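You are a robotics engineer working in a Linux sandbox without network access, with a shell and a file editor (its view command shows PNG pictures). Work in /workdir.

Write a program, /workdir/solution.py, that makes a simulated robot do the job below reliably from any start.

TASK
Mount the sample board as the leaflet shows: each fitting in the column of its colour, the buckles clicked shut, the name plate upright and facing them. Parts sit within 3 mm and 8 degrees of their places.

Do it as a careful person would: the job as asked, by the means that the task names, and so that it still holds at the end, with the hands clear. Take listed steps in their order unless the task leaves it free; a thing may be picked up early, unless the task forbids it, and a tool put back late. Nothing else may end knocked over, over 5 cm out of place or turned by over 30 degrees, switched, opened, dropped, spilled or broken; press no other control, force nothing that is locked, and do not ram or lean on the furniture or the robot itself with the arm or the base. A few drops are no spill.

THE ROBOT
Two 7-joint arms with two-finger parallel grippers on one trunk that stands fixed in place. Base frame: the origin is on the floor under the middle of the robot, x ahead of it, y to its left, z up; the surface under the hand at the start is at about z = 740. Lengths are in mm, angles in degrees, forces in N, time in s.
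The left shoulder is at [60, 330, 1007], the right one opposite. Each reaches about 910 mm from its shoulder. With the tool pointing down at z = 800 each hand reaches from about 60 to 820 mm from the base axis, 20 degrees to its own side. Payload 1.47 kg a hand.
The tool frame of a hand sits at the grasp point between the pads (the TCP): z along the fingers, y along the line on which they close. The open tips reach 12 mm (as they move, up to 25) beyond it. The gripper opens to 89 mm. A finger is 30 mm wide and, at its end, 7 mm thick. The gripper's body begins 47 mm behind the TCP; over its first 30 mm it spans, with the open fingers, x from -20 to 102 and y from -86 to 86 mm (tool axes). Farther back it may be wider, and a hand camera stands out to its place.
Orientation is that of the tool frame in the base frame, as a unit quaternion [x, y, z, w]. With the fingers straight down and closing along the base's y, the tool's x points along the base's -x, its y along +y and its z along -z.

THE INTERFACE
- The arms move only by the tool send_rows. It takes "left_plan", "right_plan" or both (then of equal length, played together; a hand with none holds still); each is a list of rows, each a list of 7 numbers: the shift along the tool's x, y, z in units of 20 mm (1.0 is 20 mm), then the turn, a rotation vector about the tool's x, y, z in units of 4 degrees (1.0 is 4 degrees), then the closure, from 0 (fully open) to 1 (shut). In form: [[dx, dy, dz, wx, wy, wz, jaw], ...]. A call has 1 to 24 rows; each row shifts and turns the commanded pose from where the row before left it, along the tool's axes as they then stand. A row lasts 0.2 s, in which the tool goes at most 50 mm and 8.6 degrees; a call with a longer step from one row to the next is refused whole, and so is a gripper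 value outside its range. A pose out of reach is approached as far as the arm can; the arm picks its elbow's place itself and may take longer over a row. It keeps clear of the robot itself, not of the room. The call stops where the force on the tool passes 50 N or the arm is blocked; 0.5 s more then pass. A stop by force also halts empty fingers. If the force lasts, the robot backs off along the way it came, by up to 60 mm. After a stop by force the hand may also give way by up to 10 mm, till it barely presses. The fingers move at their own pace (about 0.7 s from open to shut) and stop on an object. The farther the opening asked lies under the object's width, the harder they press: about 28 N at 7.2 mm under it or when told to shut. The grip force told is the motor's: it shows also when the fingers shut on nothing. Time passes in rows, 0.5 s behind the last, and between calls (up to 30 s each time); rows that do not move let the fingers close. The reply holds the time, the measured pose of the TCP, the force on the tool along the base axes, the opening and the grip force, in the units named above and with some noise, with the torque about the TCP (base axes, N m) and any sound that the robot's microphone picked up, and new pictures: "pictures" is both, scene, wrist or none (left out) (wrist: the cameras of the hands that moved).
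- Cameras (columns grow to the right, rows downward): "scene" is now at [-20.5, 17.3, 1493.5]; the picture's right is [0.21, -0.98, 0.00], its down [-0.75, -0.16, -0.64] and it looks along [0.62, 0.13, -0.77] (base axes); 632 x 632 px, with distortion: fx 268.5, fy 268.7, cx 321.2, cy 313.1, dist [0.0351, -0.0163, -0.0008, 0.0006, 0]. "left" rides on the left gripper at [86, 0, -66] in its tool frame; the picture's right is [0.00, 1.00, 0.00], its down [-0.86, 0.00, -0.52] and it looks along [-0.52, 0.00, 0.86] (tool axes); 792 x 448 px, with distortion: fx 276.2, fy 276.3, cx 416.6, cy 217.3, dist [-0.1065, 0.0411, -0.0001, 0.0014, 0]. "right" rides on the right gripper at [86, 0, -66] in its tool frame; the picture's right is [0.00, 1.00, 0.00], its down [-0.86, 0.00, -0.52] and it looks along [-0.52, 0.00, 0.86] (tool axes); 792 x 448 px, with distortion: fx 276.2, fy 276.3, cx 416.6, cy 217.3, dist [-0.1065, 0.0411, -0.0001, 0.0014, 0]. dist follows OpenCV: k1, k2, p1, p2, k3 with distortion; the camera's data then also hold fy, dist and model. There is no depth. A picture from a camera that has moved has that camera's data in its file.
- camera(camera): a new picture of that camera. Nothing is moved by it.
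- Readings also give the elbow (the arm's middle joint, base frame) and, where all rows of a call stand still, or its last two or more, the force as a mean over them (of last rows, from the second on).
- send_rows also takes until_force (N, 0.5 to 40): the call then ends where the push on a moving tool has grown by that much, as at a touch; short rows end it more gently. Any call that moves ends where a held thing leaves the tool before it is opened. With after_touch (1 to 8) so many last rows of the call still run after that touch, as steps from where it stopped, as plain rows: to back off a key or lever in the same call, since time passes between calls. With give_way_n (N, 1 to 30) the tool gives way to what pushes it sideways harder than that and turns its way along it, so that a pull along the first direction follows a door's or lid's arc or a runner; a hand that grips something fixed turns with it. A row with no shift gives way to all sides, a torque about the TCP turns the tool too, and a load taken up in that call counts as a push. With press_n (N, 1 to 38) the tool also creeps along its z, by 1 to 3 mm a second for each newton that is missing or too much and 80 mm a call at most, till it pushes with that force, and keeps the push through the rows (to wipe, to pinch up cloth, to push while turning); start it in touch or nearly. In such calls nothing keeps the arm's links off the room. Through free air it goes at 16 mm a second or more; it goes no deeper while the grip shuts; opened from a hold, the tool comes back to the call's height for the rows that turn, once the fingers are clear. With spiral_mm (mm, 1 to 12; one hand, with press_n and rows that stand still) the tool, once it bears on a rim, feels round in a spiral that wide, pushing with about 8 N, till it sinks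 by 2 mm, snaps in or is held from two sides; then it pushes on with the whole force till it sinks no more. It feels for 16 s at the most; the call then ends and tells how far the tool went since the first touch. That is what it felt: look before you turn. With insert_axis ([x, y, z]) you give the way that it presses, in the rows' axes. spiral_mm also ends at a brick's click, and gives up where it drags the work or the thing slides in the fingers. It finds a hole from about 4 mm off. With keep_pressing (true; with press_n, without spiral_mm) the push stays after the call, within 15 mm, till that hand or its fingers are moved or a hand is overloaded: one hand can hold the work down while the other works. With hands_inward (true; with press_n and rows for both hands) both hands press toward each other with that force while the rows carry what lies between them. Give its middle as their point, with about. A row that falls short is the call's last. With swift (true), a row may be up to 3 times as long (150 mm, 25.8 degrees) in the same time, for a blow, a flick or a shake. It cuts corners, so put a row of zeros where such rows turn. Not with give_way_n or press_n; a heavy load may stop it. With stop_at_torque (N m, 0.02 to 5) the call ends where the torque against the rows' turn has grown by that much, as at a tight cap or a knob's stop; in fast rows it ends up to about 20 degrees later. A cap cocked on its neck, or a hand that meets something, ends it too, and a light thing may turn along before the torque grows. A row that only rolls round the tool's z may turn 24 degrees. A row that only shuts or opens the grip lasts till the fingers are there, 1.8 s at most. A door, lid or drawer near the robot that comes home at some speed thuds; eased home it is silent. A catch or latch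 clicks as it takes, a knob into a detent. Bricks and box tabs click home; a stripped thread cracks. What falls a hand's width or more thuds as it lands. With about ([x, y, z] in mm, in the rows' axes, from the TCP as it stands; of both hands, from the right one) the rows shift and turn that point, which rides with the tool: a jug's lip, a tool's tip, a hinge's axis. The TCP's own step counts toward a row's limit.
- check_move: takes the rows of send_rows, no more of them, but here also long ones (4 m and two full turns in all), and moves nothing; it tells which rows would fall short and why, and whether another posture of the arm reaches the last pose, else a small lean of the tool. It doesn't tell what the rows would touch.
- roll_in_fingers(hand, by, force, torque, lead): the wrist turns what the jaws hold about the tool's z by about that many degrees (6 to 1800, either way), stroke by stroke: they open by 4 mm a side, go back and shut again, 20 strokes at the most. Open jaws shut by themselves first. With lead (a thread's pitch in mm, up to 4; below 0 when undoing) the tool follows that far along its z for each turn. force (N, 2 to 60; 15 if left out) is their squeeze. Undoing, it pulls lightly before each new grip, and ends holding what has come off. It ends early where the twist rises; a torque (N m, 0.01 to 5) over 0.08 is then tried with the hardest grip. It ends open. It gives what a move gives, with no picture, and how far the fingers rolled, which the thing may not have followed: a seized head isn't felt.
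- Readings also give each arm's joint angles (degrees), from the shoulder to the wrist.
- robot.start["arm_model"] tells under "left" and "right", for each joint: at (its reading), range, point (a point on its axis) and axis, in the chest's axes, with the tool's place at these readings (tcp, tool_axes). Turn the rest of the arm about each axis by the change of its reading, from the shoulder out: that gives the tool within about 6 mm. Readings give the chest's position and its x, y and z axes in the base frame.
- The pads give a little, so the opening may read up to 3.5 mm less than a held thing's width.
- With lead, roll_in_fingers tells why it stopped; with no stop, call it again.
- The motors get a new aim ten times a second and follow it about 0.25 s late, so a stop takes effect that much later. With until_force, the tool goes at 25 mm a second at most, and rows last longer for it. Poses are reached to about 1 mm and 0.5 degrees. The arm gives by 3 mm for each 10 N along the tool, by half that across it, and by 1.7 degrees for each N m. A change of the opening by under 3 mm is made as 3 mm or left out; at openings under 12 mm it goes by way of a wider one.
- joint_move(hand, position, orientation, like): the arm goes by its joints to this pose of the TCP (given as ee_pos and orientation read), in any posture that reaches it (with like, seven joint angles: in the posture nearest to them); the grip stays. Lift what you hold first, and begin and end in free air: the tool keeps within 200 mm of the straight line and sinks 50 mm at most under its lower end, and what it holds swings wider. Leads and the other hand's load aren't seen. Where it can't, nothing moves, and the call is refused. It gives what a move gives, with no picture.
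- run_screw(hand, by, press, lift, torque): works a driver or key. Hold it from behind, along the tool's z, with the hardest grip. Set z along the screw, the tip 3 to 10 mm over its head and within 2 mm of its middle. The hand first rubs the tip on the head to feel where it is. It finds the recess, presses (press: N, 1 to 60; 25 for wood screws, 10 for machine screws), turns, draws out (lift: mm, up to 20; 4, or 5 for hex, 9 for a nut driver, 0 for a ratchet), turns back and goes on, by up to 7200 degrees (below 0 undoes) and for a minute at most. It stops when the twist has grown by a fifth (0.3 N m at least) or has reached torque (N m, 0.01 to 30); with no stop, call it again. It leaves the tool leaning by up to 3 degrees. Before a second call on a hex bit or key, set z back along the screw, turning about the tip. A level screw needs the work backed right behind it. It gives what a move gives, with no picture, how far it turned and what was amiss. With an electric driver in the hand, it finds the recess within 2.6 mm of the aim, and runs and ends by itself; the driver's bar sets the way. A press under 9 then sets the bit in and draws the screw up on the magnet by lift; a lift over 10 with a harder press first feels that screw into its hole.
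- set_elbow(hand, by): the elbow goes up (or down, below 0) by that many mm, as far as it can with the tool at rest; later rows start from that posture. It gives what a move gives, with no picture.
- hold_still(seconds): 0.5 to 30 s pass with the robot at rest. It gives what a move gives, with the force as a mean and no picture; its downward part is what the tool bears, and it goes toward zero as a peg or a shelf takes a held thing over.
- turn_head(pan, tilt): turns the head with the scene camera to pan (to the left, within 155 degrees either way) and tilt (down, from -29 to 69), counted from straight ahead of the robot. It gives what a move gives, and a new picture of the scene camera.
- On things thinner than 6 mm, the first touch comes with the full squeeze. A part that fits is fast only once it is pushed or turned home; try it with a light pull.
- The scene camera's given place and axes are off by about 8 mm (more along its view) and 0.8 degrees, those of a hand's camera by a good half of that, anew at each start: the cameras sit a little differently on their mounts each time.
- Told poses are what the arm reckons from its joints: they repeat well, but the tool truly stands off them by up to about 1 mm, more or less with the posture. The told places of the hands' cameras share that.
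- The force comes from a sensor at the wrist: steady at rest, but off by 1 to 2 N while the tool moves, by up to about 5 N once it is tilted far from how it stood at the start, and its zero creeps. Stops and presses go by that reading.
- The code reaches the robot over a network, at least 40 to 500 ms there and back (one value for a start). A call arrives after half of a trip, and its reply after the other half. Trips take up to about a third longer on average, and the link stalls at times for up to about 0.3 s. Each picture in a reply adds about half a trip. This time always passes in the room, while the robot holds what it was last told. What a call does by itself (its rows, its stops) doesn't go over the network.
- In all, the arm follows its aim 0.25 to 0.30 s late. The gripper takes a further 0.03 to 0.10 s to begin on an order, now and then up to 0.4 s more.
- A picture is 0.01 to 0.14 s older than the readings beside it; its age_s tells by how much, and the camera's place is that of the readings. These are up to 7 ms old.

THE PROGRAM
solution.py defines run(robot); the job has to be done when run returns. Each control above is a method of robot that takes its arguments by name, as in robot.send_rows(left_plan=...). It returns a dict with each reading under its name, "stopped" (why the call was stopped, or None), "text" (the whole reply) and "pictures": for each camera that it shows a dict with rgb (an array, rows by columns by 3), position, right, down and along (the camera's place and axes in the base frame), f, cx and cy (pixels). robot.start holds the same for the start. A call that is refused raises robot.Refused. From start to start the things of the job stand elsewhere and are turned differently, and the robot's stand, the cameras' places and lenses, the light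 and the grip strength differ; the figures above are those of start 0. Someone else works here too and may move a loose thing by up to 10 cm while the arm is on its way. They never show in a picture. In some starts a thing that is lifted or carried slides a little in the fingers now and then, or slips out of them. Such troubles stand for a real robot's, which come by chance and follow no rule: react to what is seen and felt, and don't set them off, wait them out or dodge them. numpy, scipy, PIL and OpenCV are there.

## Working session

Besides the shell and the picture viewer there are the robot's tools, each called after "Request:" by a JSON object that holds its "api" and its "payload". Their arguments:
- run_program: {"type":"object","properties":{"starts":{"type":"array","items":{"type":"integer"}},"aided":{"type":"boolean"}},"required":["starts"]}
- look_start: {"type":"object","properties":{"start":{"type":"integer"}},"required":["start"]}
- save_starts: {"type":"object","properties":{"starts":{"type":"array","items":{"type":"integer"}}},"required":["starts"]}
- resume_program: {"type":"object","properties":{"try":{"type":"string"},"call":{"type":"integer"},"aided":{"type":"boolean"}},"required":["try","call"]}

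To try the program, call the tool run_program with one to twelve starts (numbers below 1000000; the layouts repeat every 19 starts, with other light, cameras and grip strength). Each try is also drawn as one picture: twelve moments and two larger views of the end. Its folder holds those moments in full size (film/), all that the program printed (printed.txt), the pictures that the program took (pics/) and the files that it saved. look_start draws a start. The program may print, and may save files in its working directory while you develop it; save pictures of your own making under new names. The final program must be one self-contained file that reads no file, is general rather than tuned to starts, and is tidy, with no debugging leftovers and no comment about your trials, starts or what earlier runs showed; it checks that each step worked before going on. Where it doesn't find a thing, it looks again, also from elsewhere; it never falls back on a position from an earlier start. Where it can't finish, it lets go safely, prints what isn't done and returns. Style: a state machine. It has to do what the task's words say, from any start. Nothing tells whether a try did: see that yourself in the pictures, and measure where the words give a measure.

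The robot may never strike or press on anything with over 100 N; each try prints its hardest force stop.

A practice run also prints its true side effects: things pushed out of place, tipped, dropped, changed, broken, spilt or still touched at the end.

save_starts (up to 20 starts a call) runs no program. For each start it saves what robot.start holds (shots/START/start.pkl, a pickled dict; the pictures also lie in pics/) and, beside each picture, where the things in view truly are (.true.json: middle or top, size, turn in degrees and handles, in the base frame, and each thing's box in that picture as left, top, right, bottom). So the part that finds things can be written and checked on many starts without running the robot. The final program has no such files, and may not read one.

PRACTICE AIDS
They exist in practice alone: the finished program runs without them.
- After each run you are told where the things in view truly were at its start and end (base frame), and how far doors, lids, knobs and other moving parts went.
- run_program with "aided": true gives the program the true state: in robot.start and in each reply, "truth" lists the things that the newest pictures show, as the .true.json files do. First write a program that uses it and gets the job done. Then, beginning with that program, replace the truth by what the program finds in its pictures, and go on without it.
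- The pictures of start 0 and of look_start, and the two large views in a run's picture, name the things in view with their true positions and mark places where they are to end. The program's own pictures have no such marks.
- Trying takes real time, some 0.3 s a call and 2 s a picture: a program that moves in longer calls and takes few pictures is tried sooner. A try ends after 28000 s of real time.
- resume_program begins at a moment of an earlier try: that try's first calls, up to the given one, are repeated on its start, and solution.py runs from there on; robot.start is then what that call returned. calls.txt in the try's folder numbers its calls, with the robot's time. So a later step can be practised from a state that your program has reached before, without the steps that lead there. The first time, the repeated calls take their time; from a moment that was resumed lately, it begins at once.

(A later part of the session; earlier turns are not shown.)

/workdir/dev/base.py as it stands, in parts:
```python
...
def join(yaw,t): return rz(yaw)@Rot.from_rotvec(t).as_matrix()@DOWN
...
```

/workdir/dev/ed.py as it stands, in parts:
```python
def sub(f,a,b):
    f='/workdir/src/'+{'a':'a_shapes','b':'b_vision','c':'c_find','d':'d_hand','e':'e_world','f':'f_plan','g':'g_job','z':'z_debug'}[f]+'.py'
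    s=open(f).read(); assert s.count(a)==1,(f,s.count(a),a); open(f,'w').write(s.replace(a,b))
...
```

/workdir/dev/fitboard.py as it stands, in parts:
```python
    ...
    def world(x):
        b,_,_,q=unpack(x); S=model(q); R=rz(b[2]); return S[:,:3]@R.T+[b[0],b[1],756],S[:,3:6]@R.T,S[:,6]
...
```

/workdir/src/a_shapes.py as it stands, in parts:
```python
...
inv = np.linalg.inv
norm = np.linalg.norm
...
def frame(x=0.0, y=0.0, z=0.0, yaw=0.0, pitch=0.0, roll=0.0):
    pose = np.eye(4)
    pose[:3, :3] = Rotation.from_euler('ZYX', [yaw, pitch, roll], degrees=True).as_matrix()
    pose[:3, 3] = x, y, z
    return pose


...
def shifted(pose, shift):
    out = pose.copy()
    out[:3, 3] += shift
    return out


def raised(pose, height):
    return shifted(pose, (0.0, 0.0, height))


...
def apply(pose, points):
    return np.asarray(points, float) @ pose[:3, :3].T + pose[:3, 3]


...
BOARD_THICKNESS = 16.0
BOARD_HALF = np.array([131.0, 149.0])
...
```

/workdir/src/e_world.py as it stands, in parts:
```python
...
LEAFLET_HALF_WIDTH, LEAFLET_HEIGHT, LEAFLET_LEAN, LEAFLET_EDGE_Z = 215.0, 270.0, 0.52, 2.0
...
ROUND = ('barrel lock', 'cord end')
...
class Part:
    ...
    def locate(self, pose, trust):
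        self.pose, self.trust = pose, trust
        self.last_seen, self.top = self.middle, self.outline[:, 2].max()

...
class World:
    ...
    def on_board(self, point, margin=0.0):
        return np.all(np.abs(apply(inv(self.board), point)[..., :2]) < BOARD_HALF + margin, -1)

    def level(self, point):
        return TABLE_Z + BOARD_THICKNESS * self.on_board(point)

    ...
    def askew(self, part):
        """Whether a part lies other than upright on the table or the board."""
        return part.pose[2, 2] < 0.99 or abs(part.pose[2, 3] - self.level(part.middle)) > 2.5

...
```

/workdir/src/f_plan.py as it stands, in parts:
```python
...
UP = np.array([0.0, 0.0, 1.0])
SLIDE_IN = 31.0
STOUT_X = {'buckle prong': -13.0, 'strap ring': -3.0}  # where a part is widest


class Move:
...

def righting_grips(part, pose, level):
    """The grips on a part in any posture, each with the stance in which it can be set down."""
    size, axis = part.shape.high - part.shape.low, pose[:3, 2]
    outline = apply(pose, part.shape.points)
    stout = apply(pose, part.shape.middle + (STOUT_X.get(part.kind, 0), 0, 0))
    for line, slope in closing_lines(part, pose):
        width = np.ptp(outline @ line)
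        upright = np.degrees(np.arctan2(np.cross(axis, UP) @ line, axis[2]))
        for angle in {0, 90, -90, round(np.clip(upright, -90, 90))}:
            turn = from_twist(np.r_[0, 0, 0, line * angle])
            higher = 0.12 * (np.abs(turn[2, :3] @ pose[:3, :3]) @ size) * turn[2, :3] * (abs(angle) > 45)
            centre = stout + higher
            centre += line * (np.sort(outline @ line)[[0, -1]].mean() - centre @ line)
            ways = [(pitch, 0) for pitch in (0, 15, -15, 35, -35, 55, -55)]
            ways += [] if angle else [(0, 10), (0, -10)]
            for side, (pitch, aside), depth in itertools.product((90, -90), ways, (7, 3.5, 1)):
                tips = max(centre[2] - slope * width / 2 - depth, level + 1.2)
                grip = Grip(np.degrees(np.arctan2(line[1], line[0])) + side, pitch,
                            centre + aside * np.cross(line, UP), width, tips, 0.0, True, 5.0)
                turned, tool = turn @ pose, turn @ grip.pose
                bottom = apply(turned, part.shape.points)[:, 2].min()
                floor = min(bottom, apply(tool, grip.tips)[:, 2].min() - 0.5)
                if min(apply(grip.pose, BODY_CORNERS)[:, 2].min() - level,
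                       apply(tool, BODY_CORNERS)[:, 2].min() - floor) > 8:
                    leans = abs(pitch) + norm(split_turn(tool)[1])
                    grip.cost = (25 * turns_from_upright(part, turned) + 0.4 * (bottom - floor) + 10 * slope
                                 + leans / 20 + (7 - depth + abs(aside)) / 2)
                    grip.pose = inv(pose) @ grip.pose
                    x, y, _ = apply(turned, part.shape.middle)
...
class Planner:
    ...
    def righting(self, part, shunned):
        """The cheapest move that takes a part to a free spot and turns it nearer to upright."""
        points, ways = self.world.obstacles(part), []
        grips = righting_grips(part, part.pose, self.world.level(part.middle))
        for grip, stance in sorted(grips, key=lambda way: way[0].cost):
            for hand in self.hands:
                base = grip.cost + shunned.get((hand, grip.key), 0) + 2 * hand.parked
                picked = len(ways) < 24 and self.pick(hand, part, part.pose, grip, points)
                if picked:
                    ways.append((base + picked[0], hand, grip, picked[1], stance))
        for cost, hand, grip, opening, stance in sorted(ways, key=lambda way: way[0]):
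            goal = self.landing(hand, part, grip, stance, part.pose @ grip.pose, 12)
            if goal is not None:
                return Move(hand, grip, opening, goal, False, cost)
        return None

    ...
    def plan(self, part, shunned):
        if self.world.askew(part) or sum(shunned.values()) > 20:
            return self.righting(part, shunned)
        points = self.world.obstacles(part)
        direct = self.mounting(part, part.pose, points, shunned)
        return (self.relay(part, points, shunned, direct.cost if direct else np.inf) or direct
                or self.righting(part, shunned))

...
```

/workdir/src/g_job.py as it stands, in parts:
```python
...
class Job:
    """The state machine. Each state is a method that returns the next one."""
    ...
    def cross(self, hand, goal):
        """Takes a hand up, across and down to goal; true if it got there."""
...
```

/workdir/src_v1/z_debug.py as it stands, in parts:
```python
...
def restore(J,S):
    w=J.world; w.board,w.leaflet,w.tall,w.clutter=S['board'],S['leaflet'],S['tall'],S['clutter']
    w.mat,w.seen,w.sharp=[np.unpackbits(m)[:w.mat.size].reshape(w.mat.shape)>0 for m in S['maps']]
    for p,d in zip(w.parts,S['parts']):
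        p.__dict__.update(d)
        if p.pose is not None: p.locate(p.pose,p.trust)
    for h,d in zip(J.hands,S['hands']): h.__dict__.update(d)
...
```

View /workdir/v/a.png

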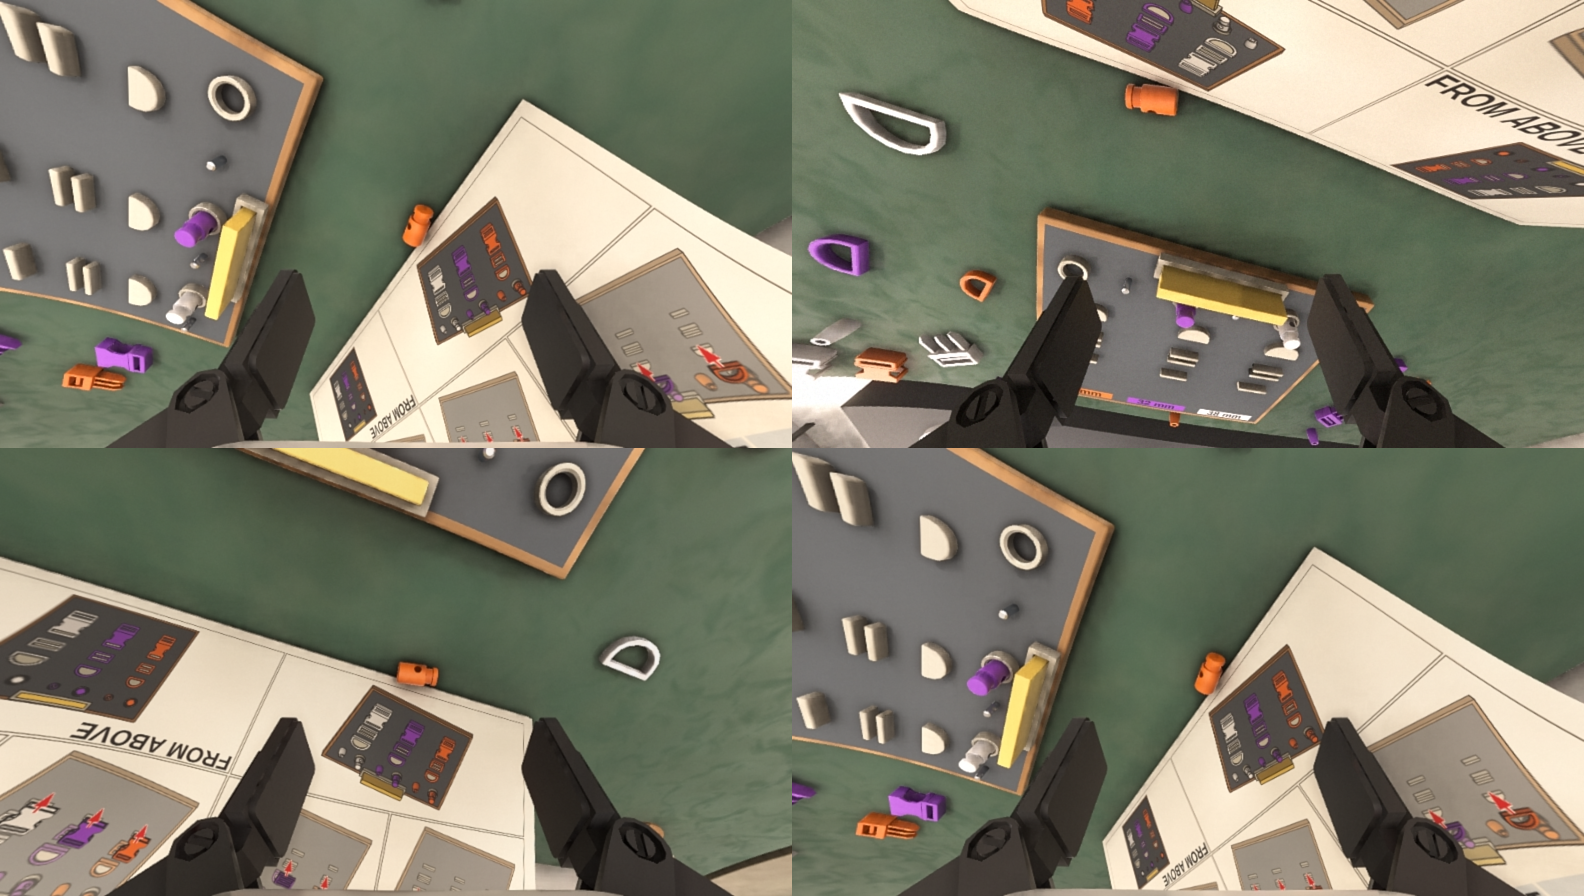

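```bash
cd /workdir && cat dev/base.py dev/drops.py dev/ed.py; grep -n "BODY_BOXES\|BODY_CORNERS =\|def finger_boxes\|def tip_depth" -A7 src/a_shapes.py src/b_vision.py | cut -d: -f3- | cut -c1-150 | head -70; nproc
```

```text
import numpy as np, cv2, pickle, json
from scipy.spatial.transform import Rotation as Rot

DOWN = np.diag([-1.0, 1.0, -1.0])
SIDE={'left':1,'right':-1}
def rz(d): return Rot.from_euler('z', d, degrees=True).as_matrix()
def ry(d): return Rot.from_euler('y', d, degrees=True).as_matrix()
def rx(d): return Rot.from_euler('x', d, degrees=True).as_matrix()
def az(h,p): return np.degrees(np.arctan2(p[1]-330*SIDE[h],p[0]-60))
def split(R):
    q=Rot.from_matrix(R@DOWN).as_quat(); yaw=np.degrees(2*np.arctan2(q[2],q[3]))
    return yaw, Rot.from_matrix(rz(-yaw)@R@DOWN).as_rotvec()
def join(yaw,t): return rz(yaw)@Rot.from_rotvec(t).as_matrix()@DOWN
class X:
    def __init__(s, robot):
        s.r = robot; s.last = robot.start; s.jaw = {'left':0.0,'right':0.0}; s.log=[]
    def pose(s, h):
        return np.array(s.last[h+'_ee_pos'], float), Rot.from_quat(s.last[h+'_orientation']).as_matrix()
    def rows(s, h, p, R, jaw, step=45, turn=8):
        p0, R0 = s.pose(h)
        y0,t0=split(R0); y1,t1=split(R)
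        ref=az(h,p0)+SIDE[h]*(s.last[h+'_joint angles'][6]+170)
        y0=ref+(y0-ref+180)%360-180
        ref=az(h,p)+SIDE[h]*155
        y1=ref+(y1-ref+180)%360-180
        n = int(max(1, np.ceil(np.linalg.norm(p-p0)/step), np.ceil(np.hypot(y1-y0,np.degrees(np.linalg.norm(t1-t0)))/turn)))
        out=[]; Rc=R0
        for i in range(1,n+1):
            Rn=join(y0+(y1-y0)*i/n,t0+(t1-t0)*i/n)
            out.append(list(Rc.T@(p-p0)/n/20)+list(Rot.from_matrix(Rc.T@Rn).as_rotvec(degrees=True)/4)+[jaw])
            Rc = Rn
        return [[float(a) for a in r] for r in out]
    def move(s, h, p, R, jaw=None, step=45, quiet=False, **kw):
        if jaw is not None: s.jaw[h]=jaw
        p=np.array(p,float)
        rows = s.rows(h,p,R,s.jaw[h],step)
        while rows:
            k = kw if len(rows)<=24 else {a:b for a,b in kw.items() if a!='pictures'}
            s.last = s.r.send_rows(**{h+'_plan':rows[:24]}, **k); rows=rows[24:]
            if s.last['stopped']: break
        q,Q = s.pose(h)
        if not quiet: print(h,'t',s.last['time_s'],'goal',p.round(1),'err',(q-p).round(1),np.round(Rot.from_matrix(Q@R.T).as_rotvec(degrees=True),1),'stop',s.last['stopped'],'F',s.last[h+'_contact_force'],'w',s.last[h+'_width'],'J',s.last[h+'_joint angles'])
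        return s.last
    def send(s,h,rows,**kw):
        s.last=s.r.send_rows(**{h+'_plan':[[float(a) for a in r] for r in rows]},**kw); L=s.last
        print(h,'t',L['time_s'],'rows',len(rows),np.round(np.sum(rows,0)[:6]*[20,20,20,4,4,4],2),rows[-1][6],kw,'->',L[h+'_ee_pos'],np.round(Rot.from_matrix(s.pose(h)[1]@DOWN).as_rotvec(degrees=True),2),'F',L[h+'_contact_force'],'w',L[h+'_width'],L[h+'_grip_force'],L['stopped'])
        return L
    def snap(s, h, tag=''):
        r = s.r.camera(camera=h)
        s.log.append((tag,h,r['pictures'][h],{k:v for k,v in s.last.items() if k not in('pictures',)}, r.get('truth')))
        return r
    def look(s,h,target,yaw,dist,tilt=0,off=40,tag=''):
        R=rz(yaw)@ry(tilt)@DOWN
        d=R@np.array([-np.sin(np.radians(off)),0,np.cos(np.radians(off))])
        s.move(h,np.array(target)-d*dist-R@CAM_P,R)
        s.send(h,[[0]*6+[s.jaw[h]]])
        s.snap(h,tag)
    def save(s):
        pickle.dump(s.log, open('log.pkl','wb'))
CAM_P = np.array([86.,0,-66]); CAM_A=np.array([-0.5157,0,0.8568])
def fling(J, hand, dest, rng):
    """debug: lets the held part go while moving"""
    a = rng.uniform(0, 2*np.pi); d = np.array([np.cos(a), np.sin(a), 0]); v = rng.uniform(5, 35)
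    w = np.clip(hand.winding(hand.aim), 40, 300)
    start = hand.within_reach(hand.downward(np.r_[dest[:2], CARRY_Z] - d*v*3.3, w))
    if not hand.reaches(start) or clearance(start, 89, J.world.tall) < 29: d = np.array([-1.,0,0]); v=8; start = hand.within_reach(hand.downward(np.r_[min(dest[0],J.world.board[0,3]+30),dest[1], CARRY_Z], w))
    J.travel(hand, start)
    rows = []
    for i in range(4):
        rows.append((start[:3,:3].T @ d * v/20).tolist() + [0,0,0, hand.jaw if i < 1 else 0.0])
    hand.take(hand.robot.send_rows(**{hand.name+'_plan': rows})); hand.jaw = 0.0; hand.aim = hand.tool
    hand.follow([hand.aim]*5)
def SETUP(J):
    w = J.world; rng = np.random.default_rng(SEED); LOG['drops'] = []
    order = [w.parts[i] for i in ORDER]
    for part in order:
        if part.pose is None: continue
        J.part = part; J.state_name = 'drop'
        pts = w.obstacles(part); opts = []
        for g in part.grips:
            if g.pitch == 0:
                for h in J.hands:
                    p = J.planner.pick(h, part, part.pose, g, pts)
                    if p: opts.append((p[0] + g.cost - h.spare_reach(part.pose @ g.pose)/300, len(opts), h, g, p[1]))
        if not opts: continue
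        _, _, hand, g, op = min(opts); part.mounted = False
        J.move = Move(hand, g, op, None, False, 0); hand.jaw = 1 - op/JAW_SPAN
        J.travel(hand, raised(part.pose @ g.pose, 50))
        if J.grasp().__name__ != 'carry': print('no grasp', part.name); continue
        u = rng.uniform()
        others = [p for p in w.parts if p.pose is not None and not p.mounted and hand.side*p.pose[1,3] > 0]
        if u < 0.5 or not others: dest = apply(w.board, (rng.uniform(-100, 80), rng.uniform(-130, 130), 0))
        elif u < 0.8: dest = others[rng.integers(len(others))].middle
        else: dest = np.array([rng.uniform(380, 600), hand.side*rng.uniform(200, 450), 740])
        fling(J, hand, dest, rng); w.held = hand.load = None; part.lose()
        hand.look(); t = [t for t in J.robot.truth if t['name'] == part.name]
        c = np.array(t[0]['centre']) if t else np.r_[dest[:2], 750]
        n0 = len(LOG['views'])
        for h, pose in J.planner.views_around(c + np.r_[rng.normal(0, 3, 2), 0]):
            J.look_from(h, pose)
        t = [t for t in J.robot.truth if t['name'] == part.name]
        print('DROP', part.name, dest.round(), t and {k: t[0].get(k) for k in ('centre', 'yaw', 'tilt')}, len(LOG['views']) - n0)
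        LOG['drops'].append((part.name, c, n0, len(LOG['views'])))
        if t and t[0].get('tilt', 0) < 2 and abs(t[0]['centre'][2] - part.shape.middle[2] - w.level(c)) < 1.5:
            part.locate(frame(*t[0]['centre'][:2], w.level(c), t[0]['yaw'] + 90), 1.0); part.facing = 1
    return lambda: None
def sub(f,a,b):
    f='/workdir/src/'+{'a':'a_shapes','b':'b_vision','c':'c_find','d':'d_hand','e':'e_world','f':'f_plan','g':'g_job','z':'z_debug'}[f]+'.py'
    s=open(f).read(); assert s.count(a)==1,(f,s.count(a),a); open(f,'w').write(s.replace(a,b))
def between(f,a,b,new):
    f='/workdir/src/'+{'a':'a_shapes','b':'b_vision','c':'c_find','d':'d_hand','e':'e_world','f':'f_plan','g':'g_job','z':'z_debug'}[f]+'.py'
    s=open(f).read(); assert s.count(a)==1,(f,s.count(a),a); i=s.index(a); j=s.index(b,i+1) if b else len(s); open(f,'w').write(s[:i]+new+s[j:])
def tip_depth(opening):
src/a_shapes.py-312-    """How far the finger tips reach beyond the TCP."""
src/a_shapes.py-313-    return np.interp(opening, [0, 8, 22, 36, 49, 62, 76, 89],
src/a_shapes.py-314-                     [24.3, 25.1, 25.3, 24.6, 22.9, 20.7, 17.2, 12.4])
src/a_shapes.py-315-
src/a_shapes.py-316-
def finger_boxes(opening):
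src/a_shapes.py-318-    """The fingers as boxes (x0, x1, y0, y1, z0, z1) in the tool frame."""
src/a_shapes.py-319-    tip, pad = tip_depth(opening), opening / 2
src/a_shapes.py-320-    knuckle = np.interp(opening, [8, 27, 53, 89], [57, 65, 75, 87])
src/a_shapes.py-321-    one = [(pad, pad + 7, tip - 10, tip), (pad, pad + 13, tip - 36, tip - 10),
src/a_shapes.py-322-           (pad, pad + 24, tip - 48, tip - 36), (pad, (pad + 24 + knuckle) / 2, tip - 56, tip - 48),
src/a_shapes.py-323-           (pad, knuckle, -100, tip - 56)]
src/a_shapes.py-324-    return [(-15, 15, min(s * y0, s * y1), max(s * y0, s * y1), z0, z1)
--
BODY_BOXES = [(-24, 32, -54, 54, -75, -47), (-40, 40, -54, 54, -330, -62),
src/a_shapes.py-329-              (30, 113, -16, 16, -110, -60), (-58, -30, -30, 30, -125, -78)]
BODY_CORNERS = np.vstack([list(itertools.product(b[:2], b[2:4], b[4:])) for b in BODY_BOXES])
--
                 for box in finger_boxes(self.opening) + BODY_BOXES[:1]]
4], b[4:])))
src/b_vision.py-72-                           for b in boxes], grow)
src/b_vision.py-73-

src/b_vision.py-75-        """Whether all the points are in the picture and clear of the hand."""
src/b_vision.py-76-        free = ~self.hand_mask(margin)
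] = False, False
2
```

```bash
cd /workdir && cp -r src src_v2 && cat > dev/wedge.py <<'E'
"""offline: how often is there no plan for a part resting against the leaflet / board?"""
import sys,glob,pickle,time,numpy as np
sys.path.insert(0,'/workdir')
src=''.join(open(f).read() for f in sorted(glob.glob('/workdir/src/*.py')))
exec(src)
import builtins; P=builtins.print
def job(run,idx=None):
    L=pickle.load(open(run+'/log.pkl','rb')); keys=sorted(L['snaps']); 
    class R:
        Refused=Exception
    r=R(); S=L['snaps'][keys[0]]
    rd=L['calls'][1][2]
    r.start=dict(rd,**S['start'],pictures={n:dict(position=(0,0,0),right=(1,0,0),down=(0,1,0),along=(0,0,1),rgb=np.zeros((448,792,3),'u1'),f=276.2,cx=416.6,cy=217.3,dist=[-0.1065,0.0411,0,0,0]) for n in ('left','right')})
    return Job(r),L['snaps']
def resting(part,rng):
    k=part.kind
    if k in ROUND:
        t=frame(pitch=90 if k=='barrel lock' else END_PITCH) if rng.uniform()<0.85 else frame()
    elif k=='name plate': t=frame(pitch=rng.choice([90,-90]))
    else: t=frame()
    return t
END_PITCH=100
def main(where,seed,n):
    rng=np.random.default_rng(seed); res={}
    runs=sorted(glob.glob('/workdir/runs/046_start*'))
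    for run in runs:
        J,snaps=job(run); w=J.world
        for it in range(n):
            keys=sorted(snaps); S=snaps[keys[rng.integers(len(keys))]]; restore(J,S)
            part=next((p for p in w.parts if not p.mounted),None)
            if part is None or w.leaflet is None: continue
            yaw=rng.uniform(0,360)
            if rng.uniform()<0.5: yaw=90*rng.integers(4)+rng.normal(0,4)
            pose=frame(yaw=yaw)@resting(part,rng); pts=apply(pose,part.shape.points); pose=raised(pose,-pts[:,2].min()); pts=apply(pose,part.shape.points)
            gap=rng.uniform(0,4)*(rng.uniform()<.5)
            if where=='leaflet':
                x=-(pts[:,0]-LEAFLET_LEAN*np.maximum(pts[:,2],LEAFLET_EDGE_Z)).max()-gap
                pose=w.leaflet@shifted(pose,(x,rng.uniform(-190,190),0))
            else:
                side=rng.integers(4); h=BOARD_HALF[side%2]; o=BOARD_HALF[1-side%2]
                pose=raised(w.board,-BOARD_THICKNESS)@frame(yaw=90*side)@shifted(pose,(h-pts[:,0].min()+gap,rng.uniform(-o,o),0))
            others=np.vstack([p.outline for p in w.parts if p is not part and p.pose is not None])
            mid=apply(pose,part.shape.middle)
            if norm(others[:,:2]-mid[:2],axis=1).min()<norm(part.shape.high-part.shape.middle) or w.on_board(mid): continue
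            part.locate(pose,2.0); part.facing=1
            t0=time.process_time(); m=J.planner.plan(part,{})
            res.setdefault(part.kind,[]).append(m is not None)
            if m is None or '-v' in sys.argv: P(run[-3:],part.name,'at',mid.round(),'yaw %.0f'%yaw,'askew' if w.askew(part) else '','gap %.1f'%gap,'NONE' if m is None else (type(m).__name__,m.mounts,round(m.cost,1),m.grip.pitch),'%.1fs'%(time.process_time()-t0),flush=True)
    for k,v in res.items(): P(k,sum(v),'/',len(v))
if __name__=='__main__': main(sys.argv[1],int(sys.argv[2]),int(sys.argv[3]))
E
(timeout 550 python dev/wedge.py leaflet 0 8 > v/w_leaf.txt 2>&1 &) ; timeout 550 python dev/wedge.py board 0 8 > v/w_board.txt 2>&1; sleep 45; cat v/w_leaf.txt; echo; cat v/w_board.txt; sed -n 175,260p src/a_shapes.py
```

```text
700 orange barrel lock at [624. 132. 748.] yaw 45 askew gap 2.5 NONE 1.4s
700 name plate at [ 629. -204.  745.] yaw 353 askew gap 2.8 NONE 1.4s
701 white cord end at [705.  12. 748.] yaw 277 askew gap 0.0 NONE 1.8s
701 white strap ring at [678. -44. 744.] yaw 41  gap 0.0 NONE 3.2s
702 orange barrel lock at [776.  84. 748.] yaw 270 askew gap 0.0 NONE 0.9s
702 orange cord end at [765. 100. 748.] yaw 149 askew gap 3.8 NONE 0.4s
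703 orange strap ring at [770.  14. 744.] yaw 150  gap 0.0 NONE 0.6s
703 name plate at [799. 181. 745.] yaw 178 askew gap 2.3 NONE 0.0s
704 orange strap ring at [754. -78. 744.] yaw 182  gap 0.0 NONE 1.5s
705 white cord end at [794. -92. 748.] yaw 273 askew gap 0.0 NONE 0.4s
705 orange cord end at [780. 101. 750.] yaw 246  gap 2.3 NONE 4.4s
706 orange strap slider at [703. -36. 744.] yaw 297  gap 0.0 NONE 2.9s
706 purple barrel lock at [727. 144. 748.] yaw 72 askew gap 0.0 NONE 1.1s
706 name plate at [680.  89. 745.] yaw 80 askew gap 0.0 NONE 1.1s
706 orange strap slider at [726. 181. 744.] yaw 176  gap 0.0 NONE 1.5s
707 white cord end at [723.  61. 748.] yaw 55 askew gap 0.5 NONE 0.9s
707 name plate at [711.  43. 745.] yaw 174 askew gap 0.0 NONE 0.7s
709 white barrel lock at [657. 133. 748.] yaw 130 askew gap 0.0 NONE 1.4s
buckle housing 9 / 9
strap slider 14 / 16
strap ring 8 / 11
barrel lock 19 / 23
name plate 3 / 7
buckle prong 8 / 8
cord end 9 / 14

700 orange barrel lock at [291.  24. 748.] yaw 234 askew gap 0.0 NONE 2.7s
703 white cord end at [484. -90. 748.] yaw 68 askew gap 0.0 NONE 2.1s
705 purple barrel lock at [704. 235. 748.] yaw 311 askew gap 0.0 NONE 1.2s
705 orange buckle prong at [747.  91. 746.] yaw 297  gap 2.3 NONE 1.4s
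705 white cord end at [638. 233. 748.] yaw 141 askew gap 2.4 NONE 1.2s
707 white cord end at [ 603. -243.  748.] yaw 320 askew gap 2.1 NONE 1.4s
707 orange barrel lock at [688. -50. 748.] yaw 208 askew gap 3.0 NONE 2.3s
708 name plate at [328.  19. 745.] yaw 191 askew gap 1.9 NONE 1.7s
708 orange barrel lock at [ 346. -196.  748.] yaw 256 askew gap 0.0 NONE 1.4s
708 white cord end at [ 510. -239.  748.] yaw 130 askew gap 0.0 NONE 1.5s
709 white cord end at [579. 216. 748.] yaw 220 askew gap 0.0 NONE 1.8s
710 orange cord end at [469. 283. 748.] yaw 139 askew gap 2.6 NONE 1.3s
711 orange barrel lock at [584.  59. 748.] yaw 136 askew gap 0.0 NONE 2.9s
711 orange barrel lock at [316. 234. 748.] yaw 49 askew gap 0.0 NONE 1.1s
buckle housing 9 / 9
strap ring 11 / 11
buckle prong 7 / 8
barrel lock 20 / 26
strap slider 7 / 7
cord end 10 / 16
name plate 2 / 3


PLATE_HEIGHT, LETTERING_Z = 32.0, 20.5
LOCK_HOLE_Z = 15.2


def plate_shape(_):
    return Shape().prism(rectangle(-5, 5, -50, 50), 0, PLATE_HEIGHT).done()


def lock_shape(_):
    shape = Shape()
    for group, (radius, z0, z1) in enumerate(((8.0, 0, 21), (5.3, 21, 25), (7.3, 25, 30))):
        shape.prism(circle(radius), z0, z1, group=group)
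    y, z = circle(2.6, 0, LOCK_HOLE_Z, 12).T
    for side in (1, -1):
        shape.opening(np.c_[side * np.sqrt(64 - y ** 2), y, z], (side, 0, 0))
    return shape.done()


def cord_end_shape(_):
    profile = ((0, 7.5), (5, 7.9), (12, 7.3), (19, 6.0))
    shape = Shape().tube([(z, circle(radius)) for z, radius in profile], [circle(3.2)])
    return shape.opening(np.c_[circle(5.0), np.full(20, -0.01)], (0, 0, -1)).done()


def ring_depth(strap):
    return 18.5 + strap * 0.285


def ring_shape(strap):
    back, front = -ring_depth(strap) / 2, ring_depth(strap) / 2
    hole = dee(back + 4.5, back + 9.5, front - 4.5, strap / 2)
    return Shape().prism(dee(back, back + 9.5, front, strap / 2 + 4.5), 0, 8, [hole]).done()


def slider_shape(strap):
    half = strap / 2
    slots = [rectangle(-8, -2, -half, half), rectangle(2, 8, -half, half)]
    return Shape().prism(rectangle(-12, 12, -half - 4, half + 4), 0, 8, slots).done()


def housing_shape(strap):
    half, wide = strap / 2, strap / 2 + 5
    outline = mirrored([(23, wide - 1), (12, wide - 1), (12, wide), (7, wide), (2, wide - 7),
                        (-8, wide - 7), (-13.5, wide), (-23, wide)])
    shape = Shape().prism(outline, 0, 12, [rectangle(12, 18, -half, half)])
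    y, z = rectangle(2 - wide, wide - 2, 2, 10).T
    return shape.opening(np.c_[np.full(4, -23.0), y, z], (-1, 0, 0)).done()


def plug_shape(strap):
    half, wide = strap / 2, strap / 2 + 5
    outline = mirrored([(-2, wide), (-9.3, wide), (-9.3, wide - 1), (-26, wide - 1)])
    shape = Shape().prism(outline, 0, 12, [rectangle(-21, -9.3, -half, half)])
    shape.prism(rectangle(-17, -13.3, -half, half), 3, 9)
    prong = np.array([(-2, -7.3), (26, -7.3), (26, -6), (19, -3.3), (-2, -3.3)]) + (0, wide)
    middle = mirrored([(24, 0.7), (20, 2), (-2, 2)])
    for outline in (prong, prong[::-1] * (1, -1), middle):
        shape.prism(outline, 2.5, 9.5, group=1)
    return shape.done()


# ---------------------------------------------------------------- the board and its parts

TABLE_Z = 740.0
BOARD_THICKNESS = 16.0
BOARD_HALF = np.array([131.0, 149.0])
FIELD_HALF = np.array([126.5, 144.1])
COLUMNS = {'white': (38.0, -95.0), 'purple': (32.0, 0.0), 'orange': (25.0, 95.0)}  # strap, y
SHAPES = {'name plate': plate_shape, 'barrel lock': lock_shape, 'cord end': cord_end_shape,
          'strap ring': ring_shape, 'strap slider': slider_shape,
          'buckle housing': housing_shape, 'buckle prong': plug_shape}  # in the leaflet's order
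HOLDER_HEIGHT = {'name plate': 8.3, 'barrel lock': 7.0, 'cord end': 13.0, 'strap ring': 6.0,
                 'strap slider': 8.0, 'buckle housing': 8.0, 'buckle prong': 10.0}
BOSS_X = 39.4


def place_on_board(kind, colour):
    """Where a part belongs, in the board's frame."""
    if kind == 'name plate':
        return frame(120.5)
    strap, y = COLUMNS[colour]
    x, aside = {'barrel lock': (92.5, 22), 'cord end': (92.5, -22),
                'strap ring': (BOSS_X - 5.45 + ring_depth(strap) / 2, 0), 'strap slider': (6.5, 0),
                'buckle housing': (-44.5, 0), 'buckle prong': (-65.5, 0)}[kind]
```

```bash
cd /workdir && python - <<'E'
import sys; sys.path.insert(0,'dev')
from ed import *
sub('f',"""            ways += [] if angle else [(0, 10), (0, -10)]
""","""            ways += [] if angle else [(0, aside) for aside in asides(outline - centre, line)]
""")
sub('f',"""def righting_grips(part, pose, level):
""","""def asides(outline, line):
    \"\"\"How far to each side of a point fingers can close along a line and still meet an outline round it.\"\"\"
    along, across = outline @ line, outline @ np.cross(line, UP)
    faces = across[along < along.min() + 1], across[along > along.max() - 1]
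    return [way * aside for way in (1, -1)
            for aside in (10, 12 + 0.55 * np.clip(min((way * face).max() for face in faces), 0, 15))]


def righting_grips(part, pose, level):
""")
E
(timeout 550 python dev/wedge.py leaflet 0 8 > v/w_leaf.txt 2>&1 &) ; timeout 550 python dev/wedge.py board 0 8 > v/w_board.txt 2>&1; sleep 45; cat v/w_leaf.txt; echo; cat v/w_board.txt
```

```text
700 name plate at [ 629. -204.  745.] yaw 353 askew gap 2.8 NONE 1.6s
701 white strap ring at [678. -44. 744.] yaw 41  gap 0.0 NONE 3.8s
702 orange barrel lock at [776.  84. 748.] yaw 270 askew gap 0.0 NONE 1.0s
702 orange cord end at [765. 100. 748.] yaw 149 askew gap 3.8 NONE 0.5s
703 orange strap ring at [770.  14. 744.] yaw 150  gap 0.0 NONE 0.7s
703 name plate at [799. 181. 745.] yaw 178 askew gap 2.3 NONE 0.0s
704 orange strap ring at [754. -78. 744.] yaw 182  gap 0.0 NONE 1.8s
705 white cord end at [794. -92. 748.] yaw 273 askew gap 0.0 NONE 0.4s
705 orange cord end at [780. 101. 750.] yaw 246  gap 2.3 NONE 5.3s
706 orange strap slider at [703. -36. 744.] yaw 297  gap 0.0 NONE 3.7s
706 purple barrel lock at [727. 144. 748.] yaw 72 askew gap 0.0 NONE 1.4s
706 orange strap slider at [726. 181. 744.] yaw 176  gap 0.0 NONE 1.8s
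707 white cord end at [723.  61. 748.] yaw 55 askew gap 0.5 NONE 1.1s
707 name plate at [711.  43. 745.] yaw 174 askew gap 0.0 NONE 0.9s
709 white barrel lock at [657. 133. 748.] yaw 130 askew gap 0.0 NONE 1.7s
buckle housing 9 / 9
strap slider 14 / 16
strap ring 8 / 11
barrel lock 20 / 23
name plate 4 / 7
buckle prong 8 / 8
cord end 10 / 14

705 orange buckle prong at [747.  91. 746.] yaw 297  gap 2.3 NONE 1.7s
707 white cord end at [ 603. -243.  748.] yaw 320 askew gap 2.1 NONE 1.6s
707 orange barrel lock at [688. -50. 748.] yaw 208 askew gap 3.0 NONE 2.6s
708 name plate at [328.  19. 745.] yaw 191 askew gap 1.9 NONE 1.7s
708 white cord end at [ 510. -239.  748.] yaw 130 askew gap 0.0 NONE 1.6s
709 white cord end at [579. 216. 748.] yaw 220 askew gap 0.0 NONE 1.9s
710 orange cord end at [469. 283. 748.] yaw 139 askew gap 2.6 NONE 1.3s
711 orange barrel lock at [584.  59. 748.] yaw 136 askew gap 0.0 NONE 2.9s
buckle housing 9 / 9
strap ring 11 / 11
buckle prong 7 / 8
barrel lock 24 / 26
strap slider 7 / 7
cord end 12 / 16
name plate 2 / 3
```

```bash
cd /workdir && grep -h "^    down" runs/046_start70[0-3]/log.txt | head -8; cp src_v2/f_plan.py src/f_plan.py && python - <<'E'
import sys; sys.path.insert(0,'dev')
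from ed import *
sub('f',"""def righting_grips(part, pose, level):
    \"\"\"The grips on a part in any posture, each with the stance in which it can be set down.\"\"\"
""","""def covers(grip, outline):
    \"\"\"Whether both pads reach well onto the faces that an outline turns to them.\"\"\"
    local = apply(inv(grip.pose), outline)
    faces = [local[way * local[:, 1] > (way * local[:, 1]).max() - 1] for way in (1, -1)]
    cores = [0.65 * face + 0.35 * face.mean(0) for face in faces]
    return all(np.any((np.abs(core[:, 0]) < 13) & (core[:, 2] < grip.tips[0, 2] - 2)) for core in cores)


def righting_grips(part, pose, level, asides=()):
    \"\"\"The grips on a part in any posture, each with the stance in which it can be set down.
    asides: how far off its middle a part that keeps its posture may be gripped.\"\"\"
""")
sub('f',"""            ways = [(pitch, 0) for pitch in (0, 15, -15, 35, -35, 55, -55)]
            ways += [] if angle else [(0, 10), (0, -10)]
            for side, (pitch, aside), depth in itertools.product((90, -90), ways, (7, 3.5, 1)):
""","""            ways = [(0, depth) for depth in (7, 3.5, 1)] + [(aside, 7) for aside in asides if not angle]
            for side, pitch, (aside, depth) in itertools.product((90, -90), PITCHES, ways):
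""")
sub('f',"""                turned, tool = turn @ pose, turn @ grip.pose
""","""                if aside and not covers(grip, outline):
                    continue
                turned, tool = turn @ pose, turn @ grip.pose
""")
sub('f',"""SLIDE_IN = 31.0
""","""SLIDE_IN = 31.0
PITCHES = (0, 15, -15, 25, -25, 35, -35, 55, -55)
ASIDES = (7, -7, 11, -11, 14, -14, 17, -17, 20, -20)
""")
sub('f',"righting_grips(part, part.pose, self.world.level(part.middle))","righting_grips(part, part.pose, self.world.level(part.middle), ASIDES)")
E
(timeout 550 python dev/wedge.py leaflet 0 8 > v/w_leaf.txt 2>&1 &) ; timeout 550 python dev/wedge.py board 0 8 > v/w_board.txt 2>&1; sleep 25; cat v/w_leaf.txt; echo; cat v/w_board.txt
```

```text
    down [ 0.69 -0.43  0.04  0.   -0.1   0.16] [-0.1  0.   0.7]
    down [-0.22 -0.31 -0.01  0.1   0.11  0.05] [-0.3  0.5 -0.5]
    down [ 0.17  0.55 -0.17 -0.07 -0.05  0.24] [-0.3  0.7 -0.5]
    down [ 0.41 -0.37 -0.03 -0.15 -0.2  -0.  ] [0.7 0.1 1.3]
    down [ 0.06 -1.04  0.33  0.13  0.03  0.18] [0.6 0.  1.3]
    down [-0.18  0.21 -0.29 -0.05  0.12 -0.11] [-0.5 -0.4  0. ]
    down [-0.42  0.06  0.01  0.13 -0.06  0.2 ] [0.6 0.  1. ]
    down [-0.25 -0.32 -0.01 -0.06 -0.07 -0.08] [0.  0.6 1.3]
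700 name plate at [ 629. -204.  745.] yaw 353 askew gap 2.8 NONE 1.8s
701 white strap ring at [678. -44. 744.] yaw 41  gap 0.0 NONE 4.1s
702 orange cord end at [765. 100. 748.] yaw 149 askew gap 3.8 NONE 0.9s
703 orange strap ring at [770.  14. 744.] yaw 150  gap 0.0 NONE 0.9s
703 name plate at [799. 181. 745.] yaw 178 askew gap 2.3 NONE 0.1s
704 orange strap ring at [754. -78. 744.] yaw 182  gap 0.0 NONE 2.3s
705 white cord end at [794. -92. 748.] yaw 273 askew gap 0.0 NONE 0.6s
705 orange cord end at [780. 101. 750.] yaw 246  gap 2.3 NONE 6.2s
706 orange strap slider at [703. -36. 744.] yaw 297  gap 0.0 NONE 6.3s
707 white cord end at [723.  61. 748.] yaw 55 askew gap 0.5 NONE 1.9s
707 name plate at [711.  43. 745.] yaw 174 askew gap 0.0 NONE 0.9s
709 white barrel lock at [657. 133. 748.] yaw 130 askew gap 0.0 NONE 4.1s
buckle housing 9 / 9
strap slider 15 / 16
strap ring 8 / 11
barrel lock 22 / 23
name plate 4 / 7
buckle prong 8 / 8
cord end 10 / 14

700 orange barrel lock at [291.  24. 748.] yaw 234 askew gap 0.0 NONE 7.7s
703 white cord end at [484. -90. 748.] yaw 68 askew gap 0.0 NONE 5.4s
707 white cord end at [ 603. -243.  748.] yaw 320 askew gap 2.1 NONE 3.5s
708 name plate at [328.  19. 745.] yaw 191 askew gap 1.9 NONE 2.6s
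708 white cord end at [ 510. -239.  748.] yaw 130 askew gap 0.0 NONE 3.5s
711 orange barrel lock at [584.  59. 748.] yaw 136 askew gap 0.0 NONE 7.6s
buckle housing 9 / 9
strap ring 11 / 11
buckle prong 8 / 8
barrel lock 24 / 26
strap slider 7 / 7
cord end 13 / 16
name plate 2 / 3
```

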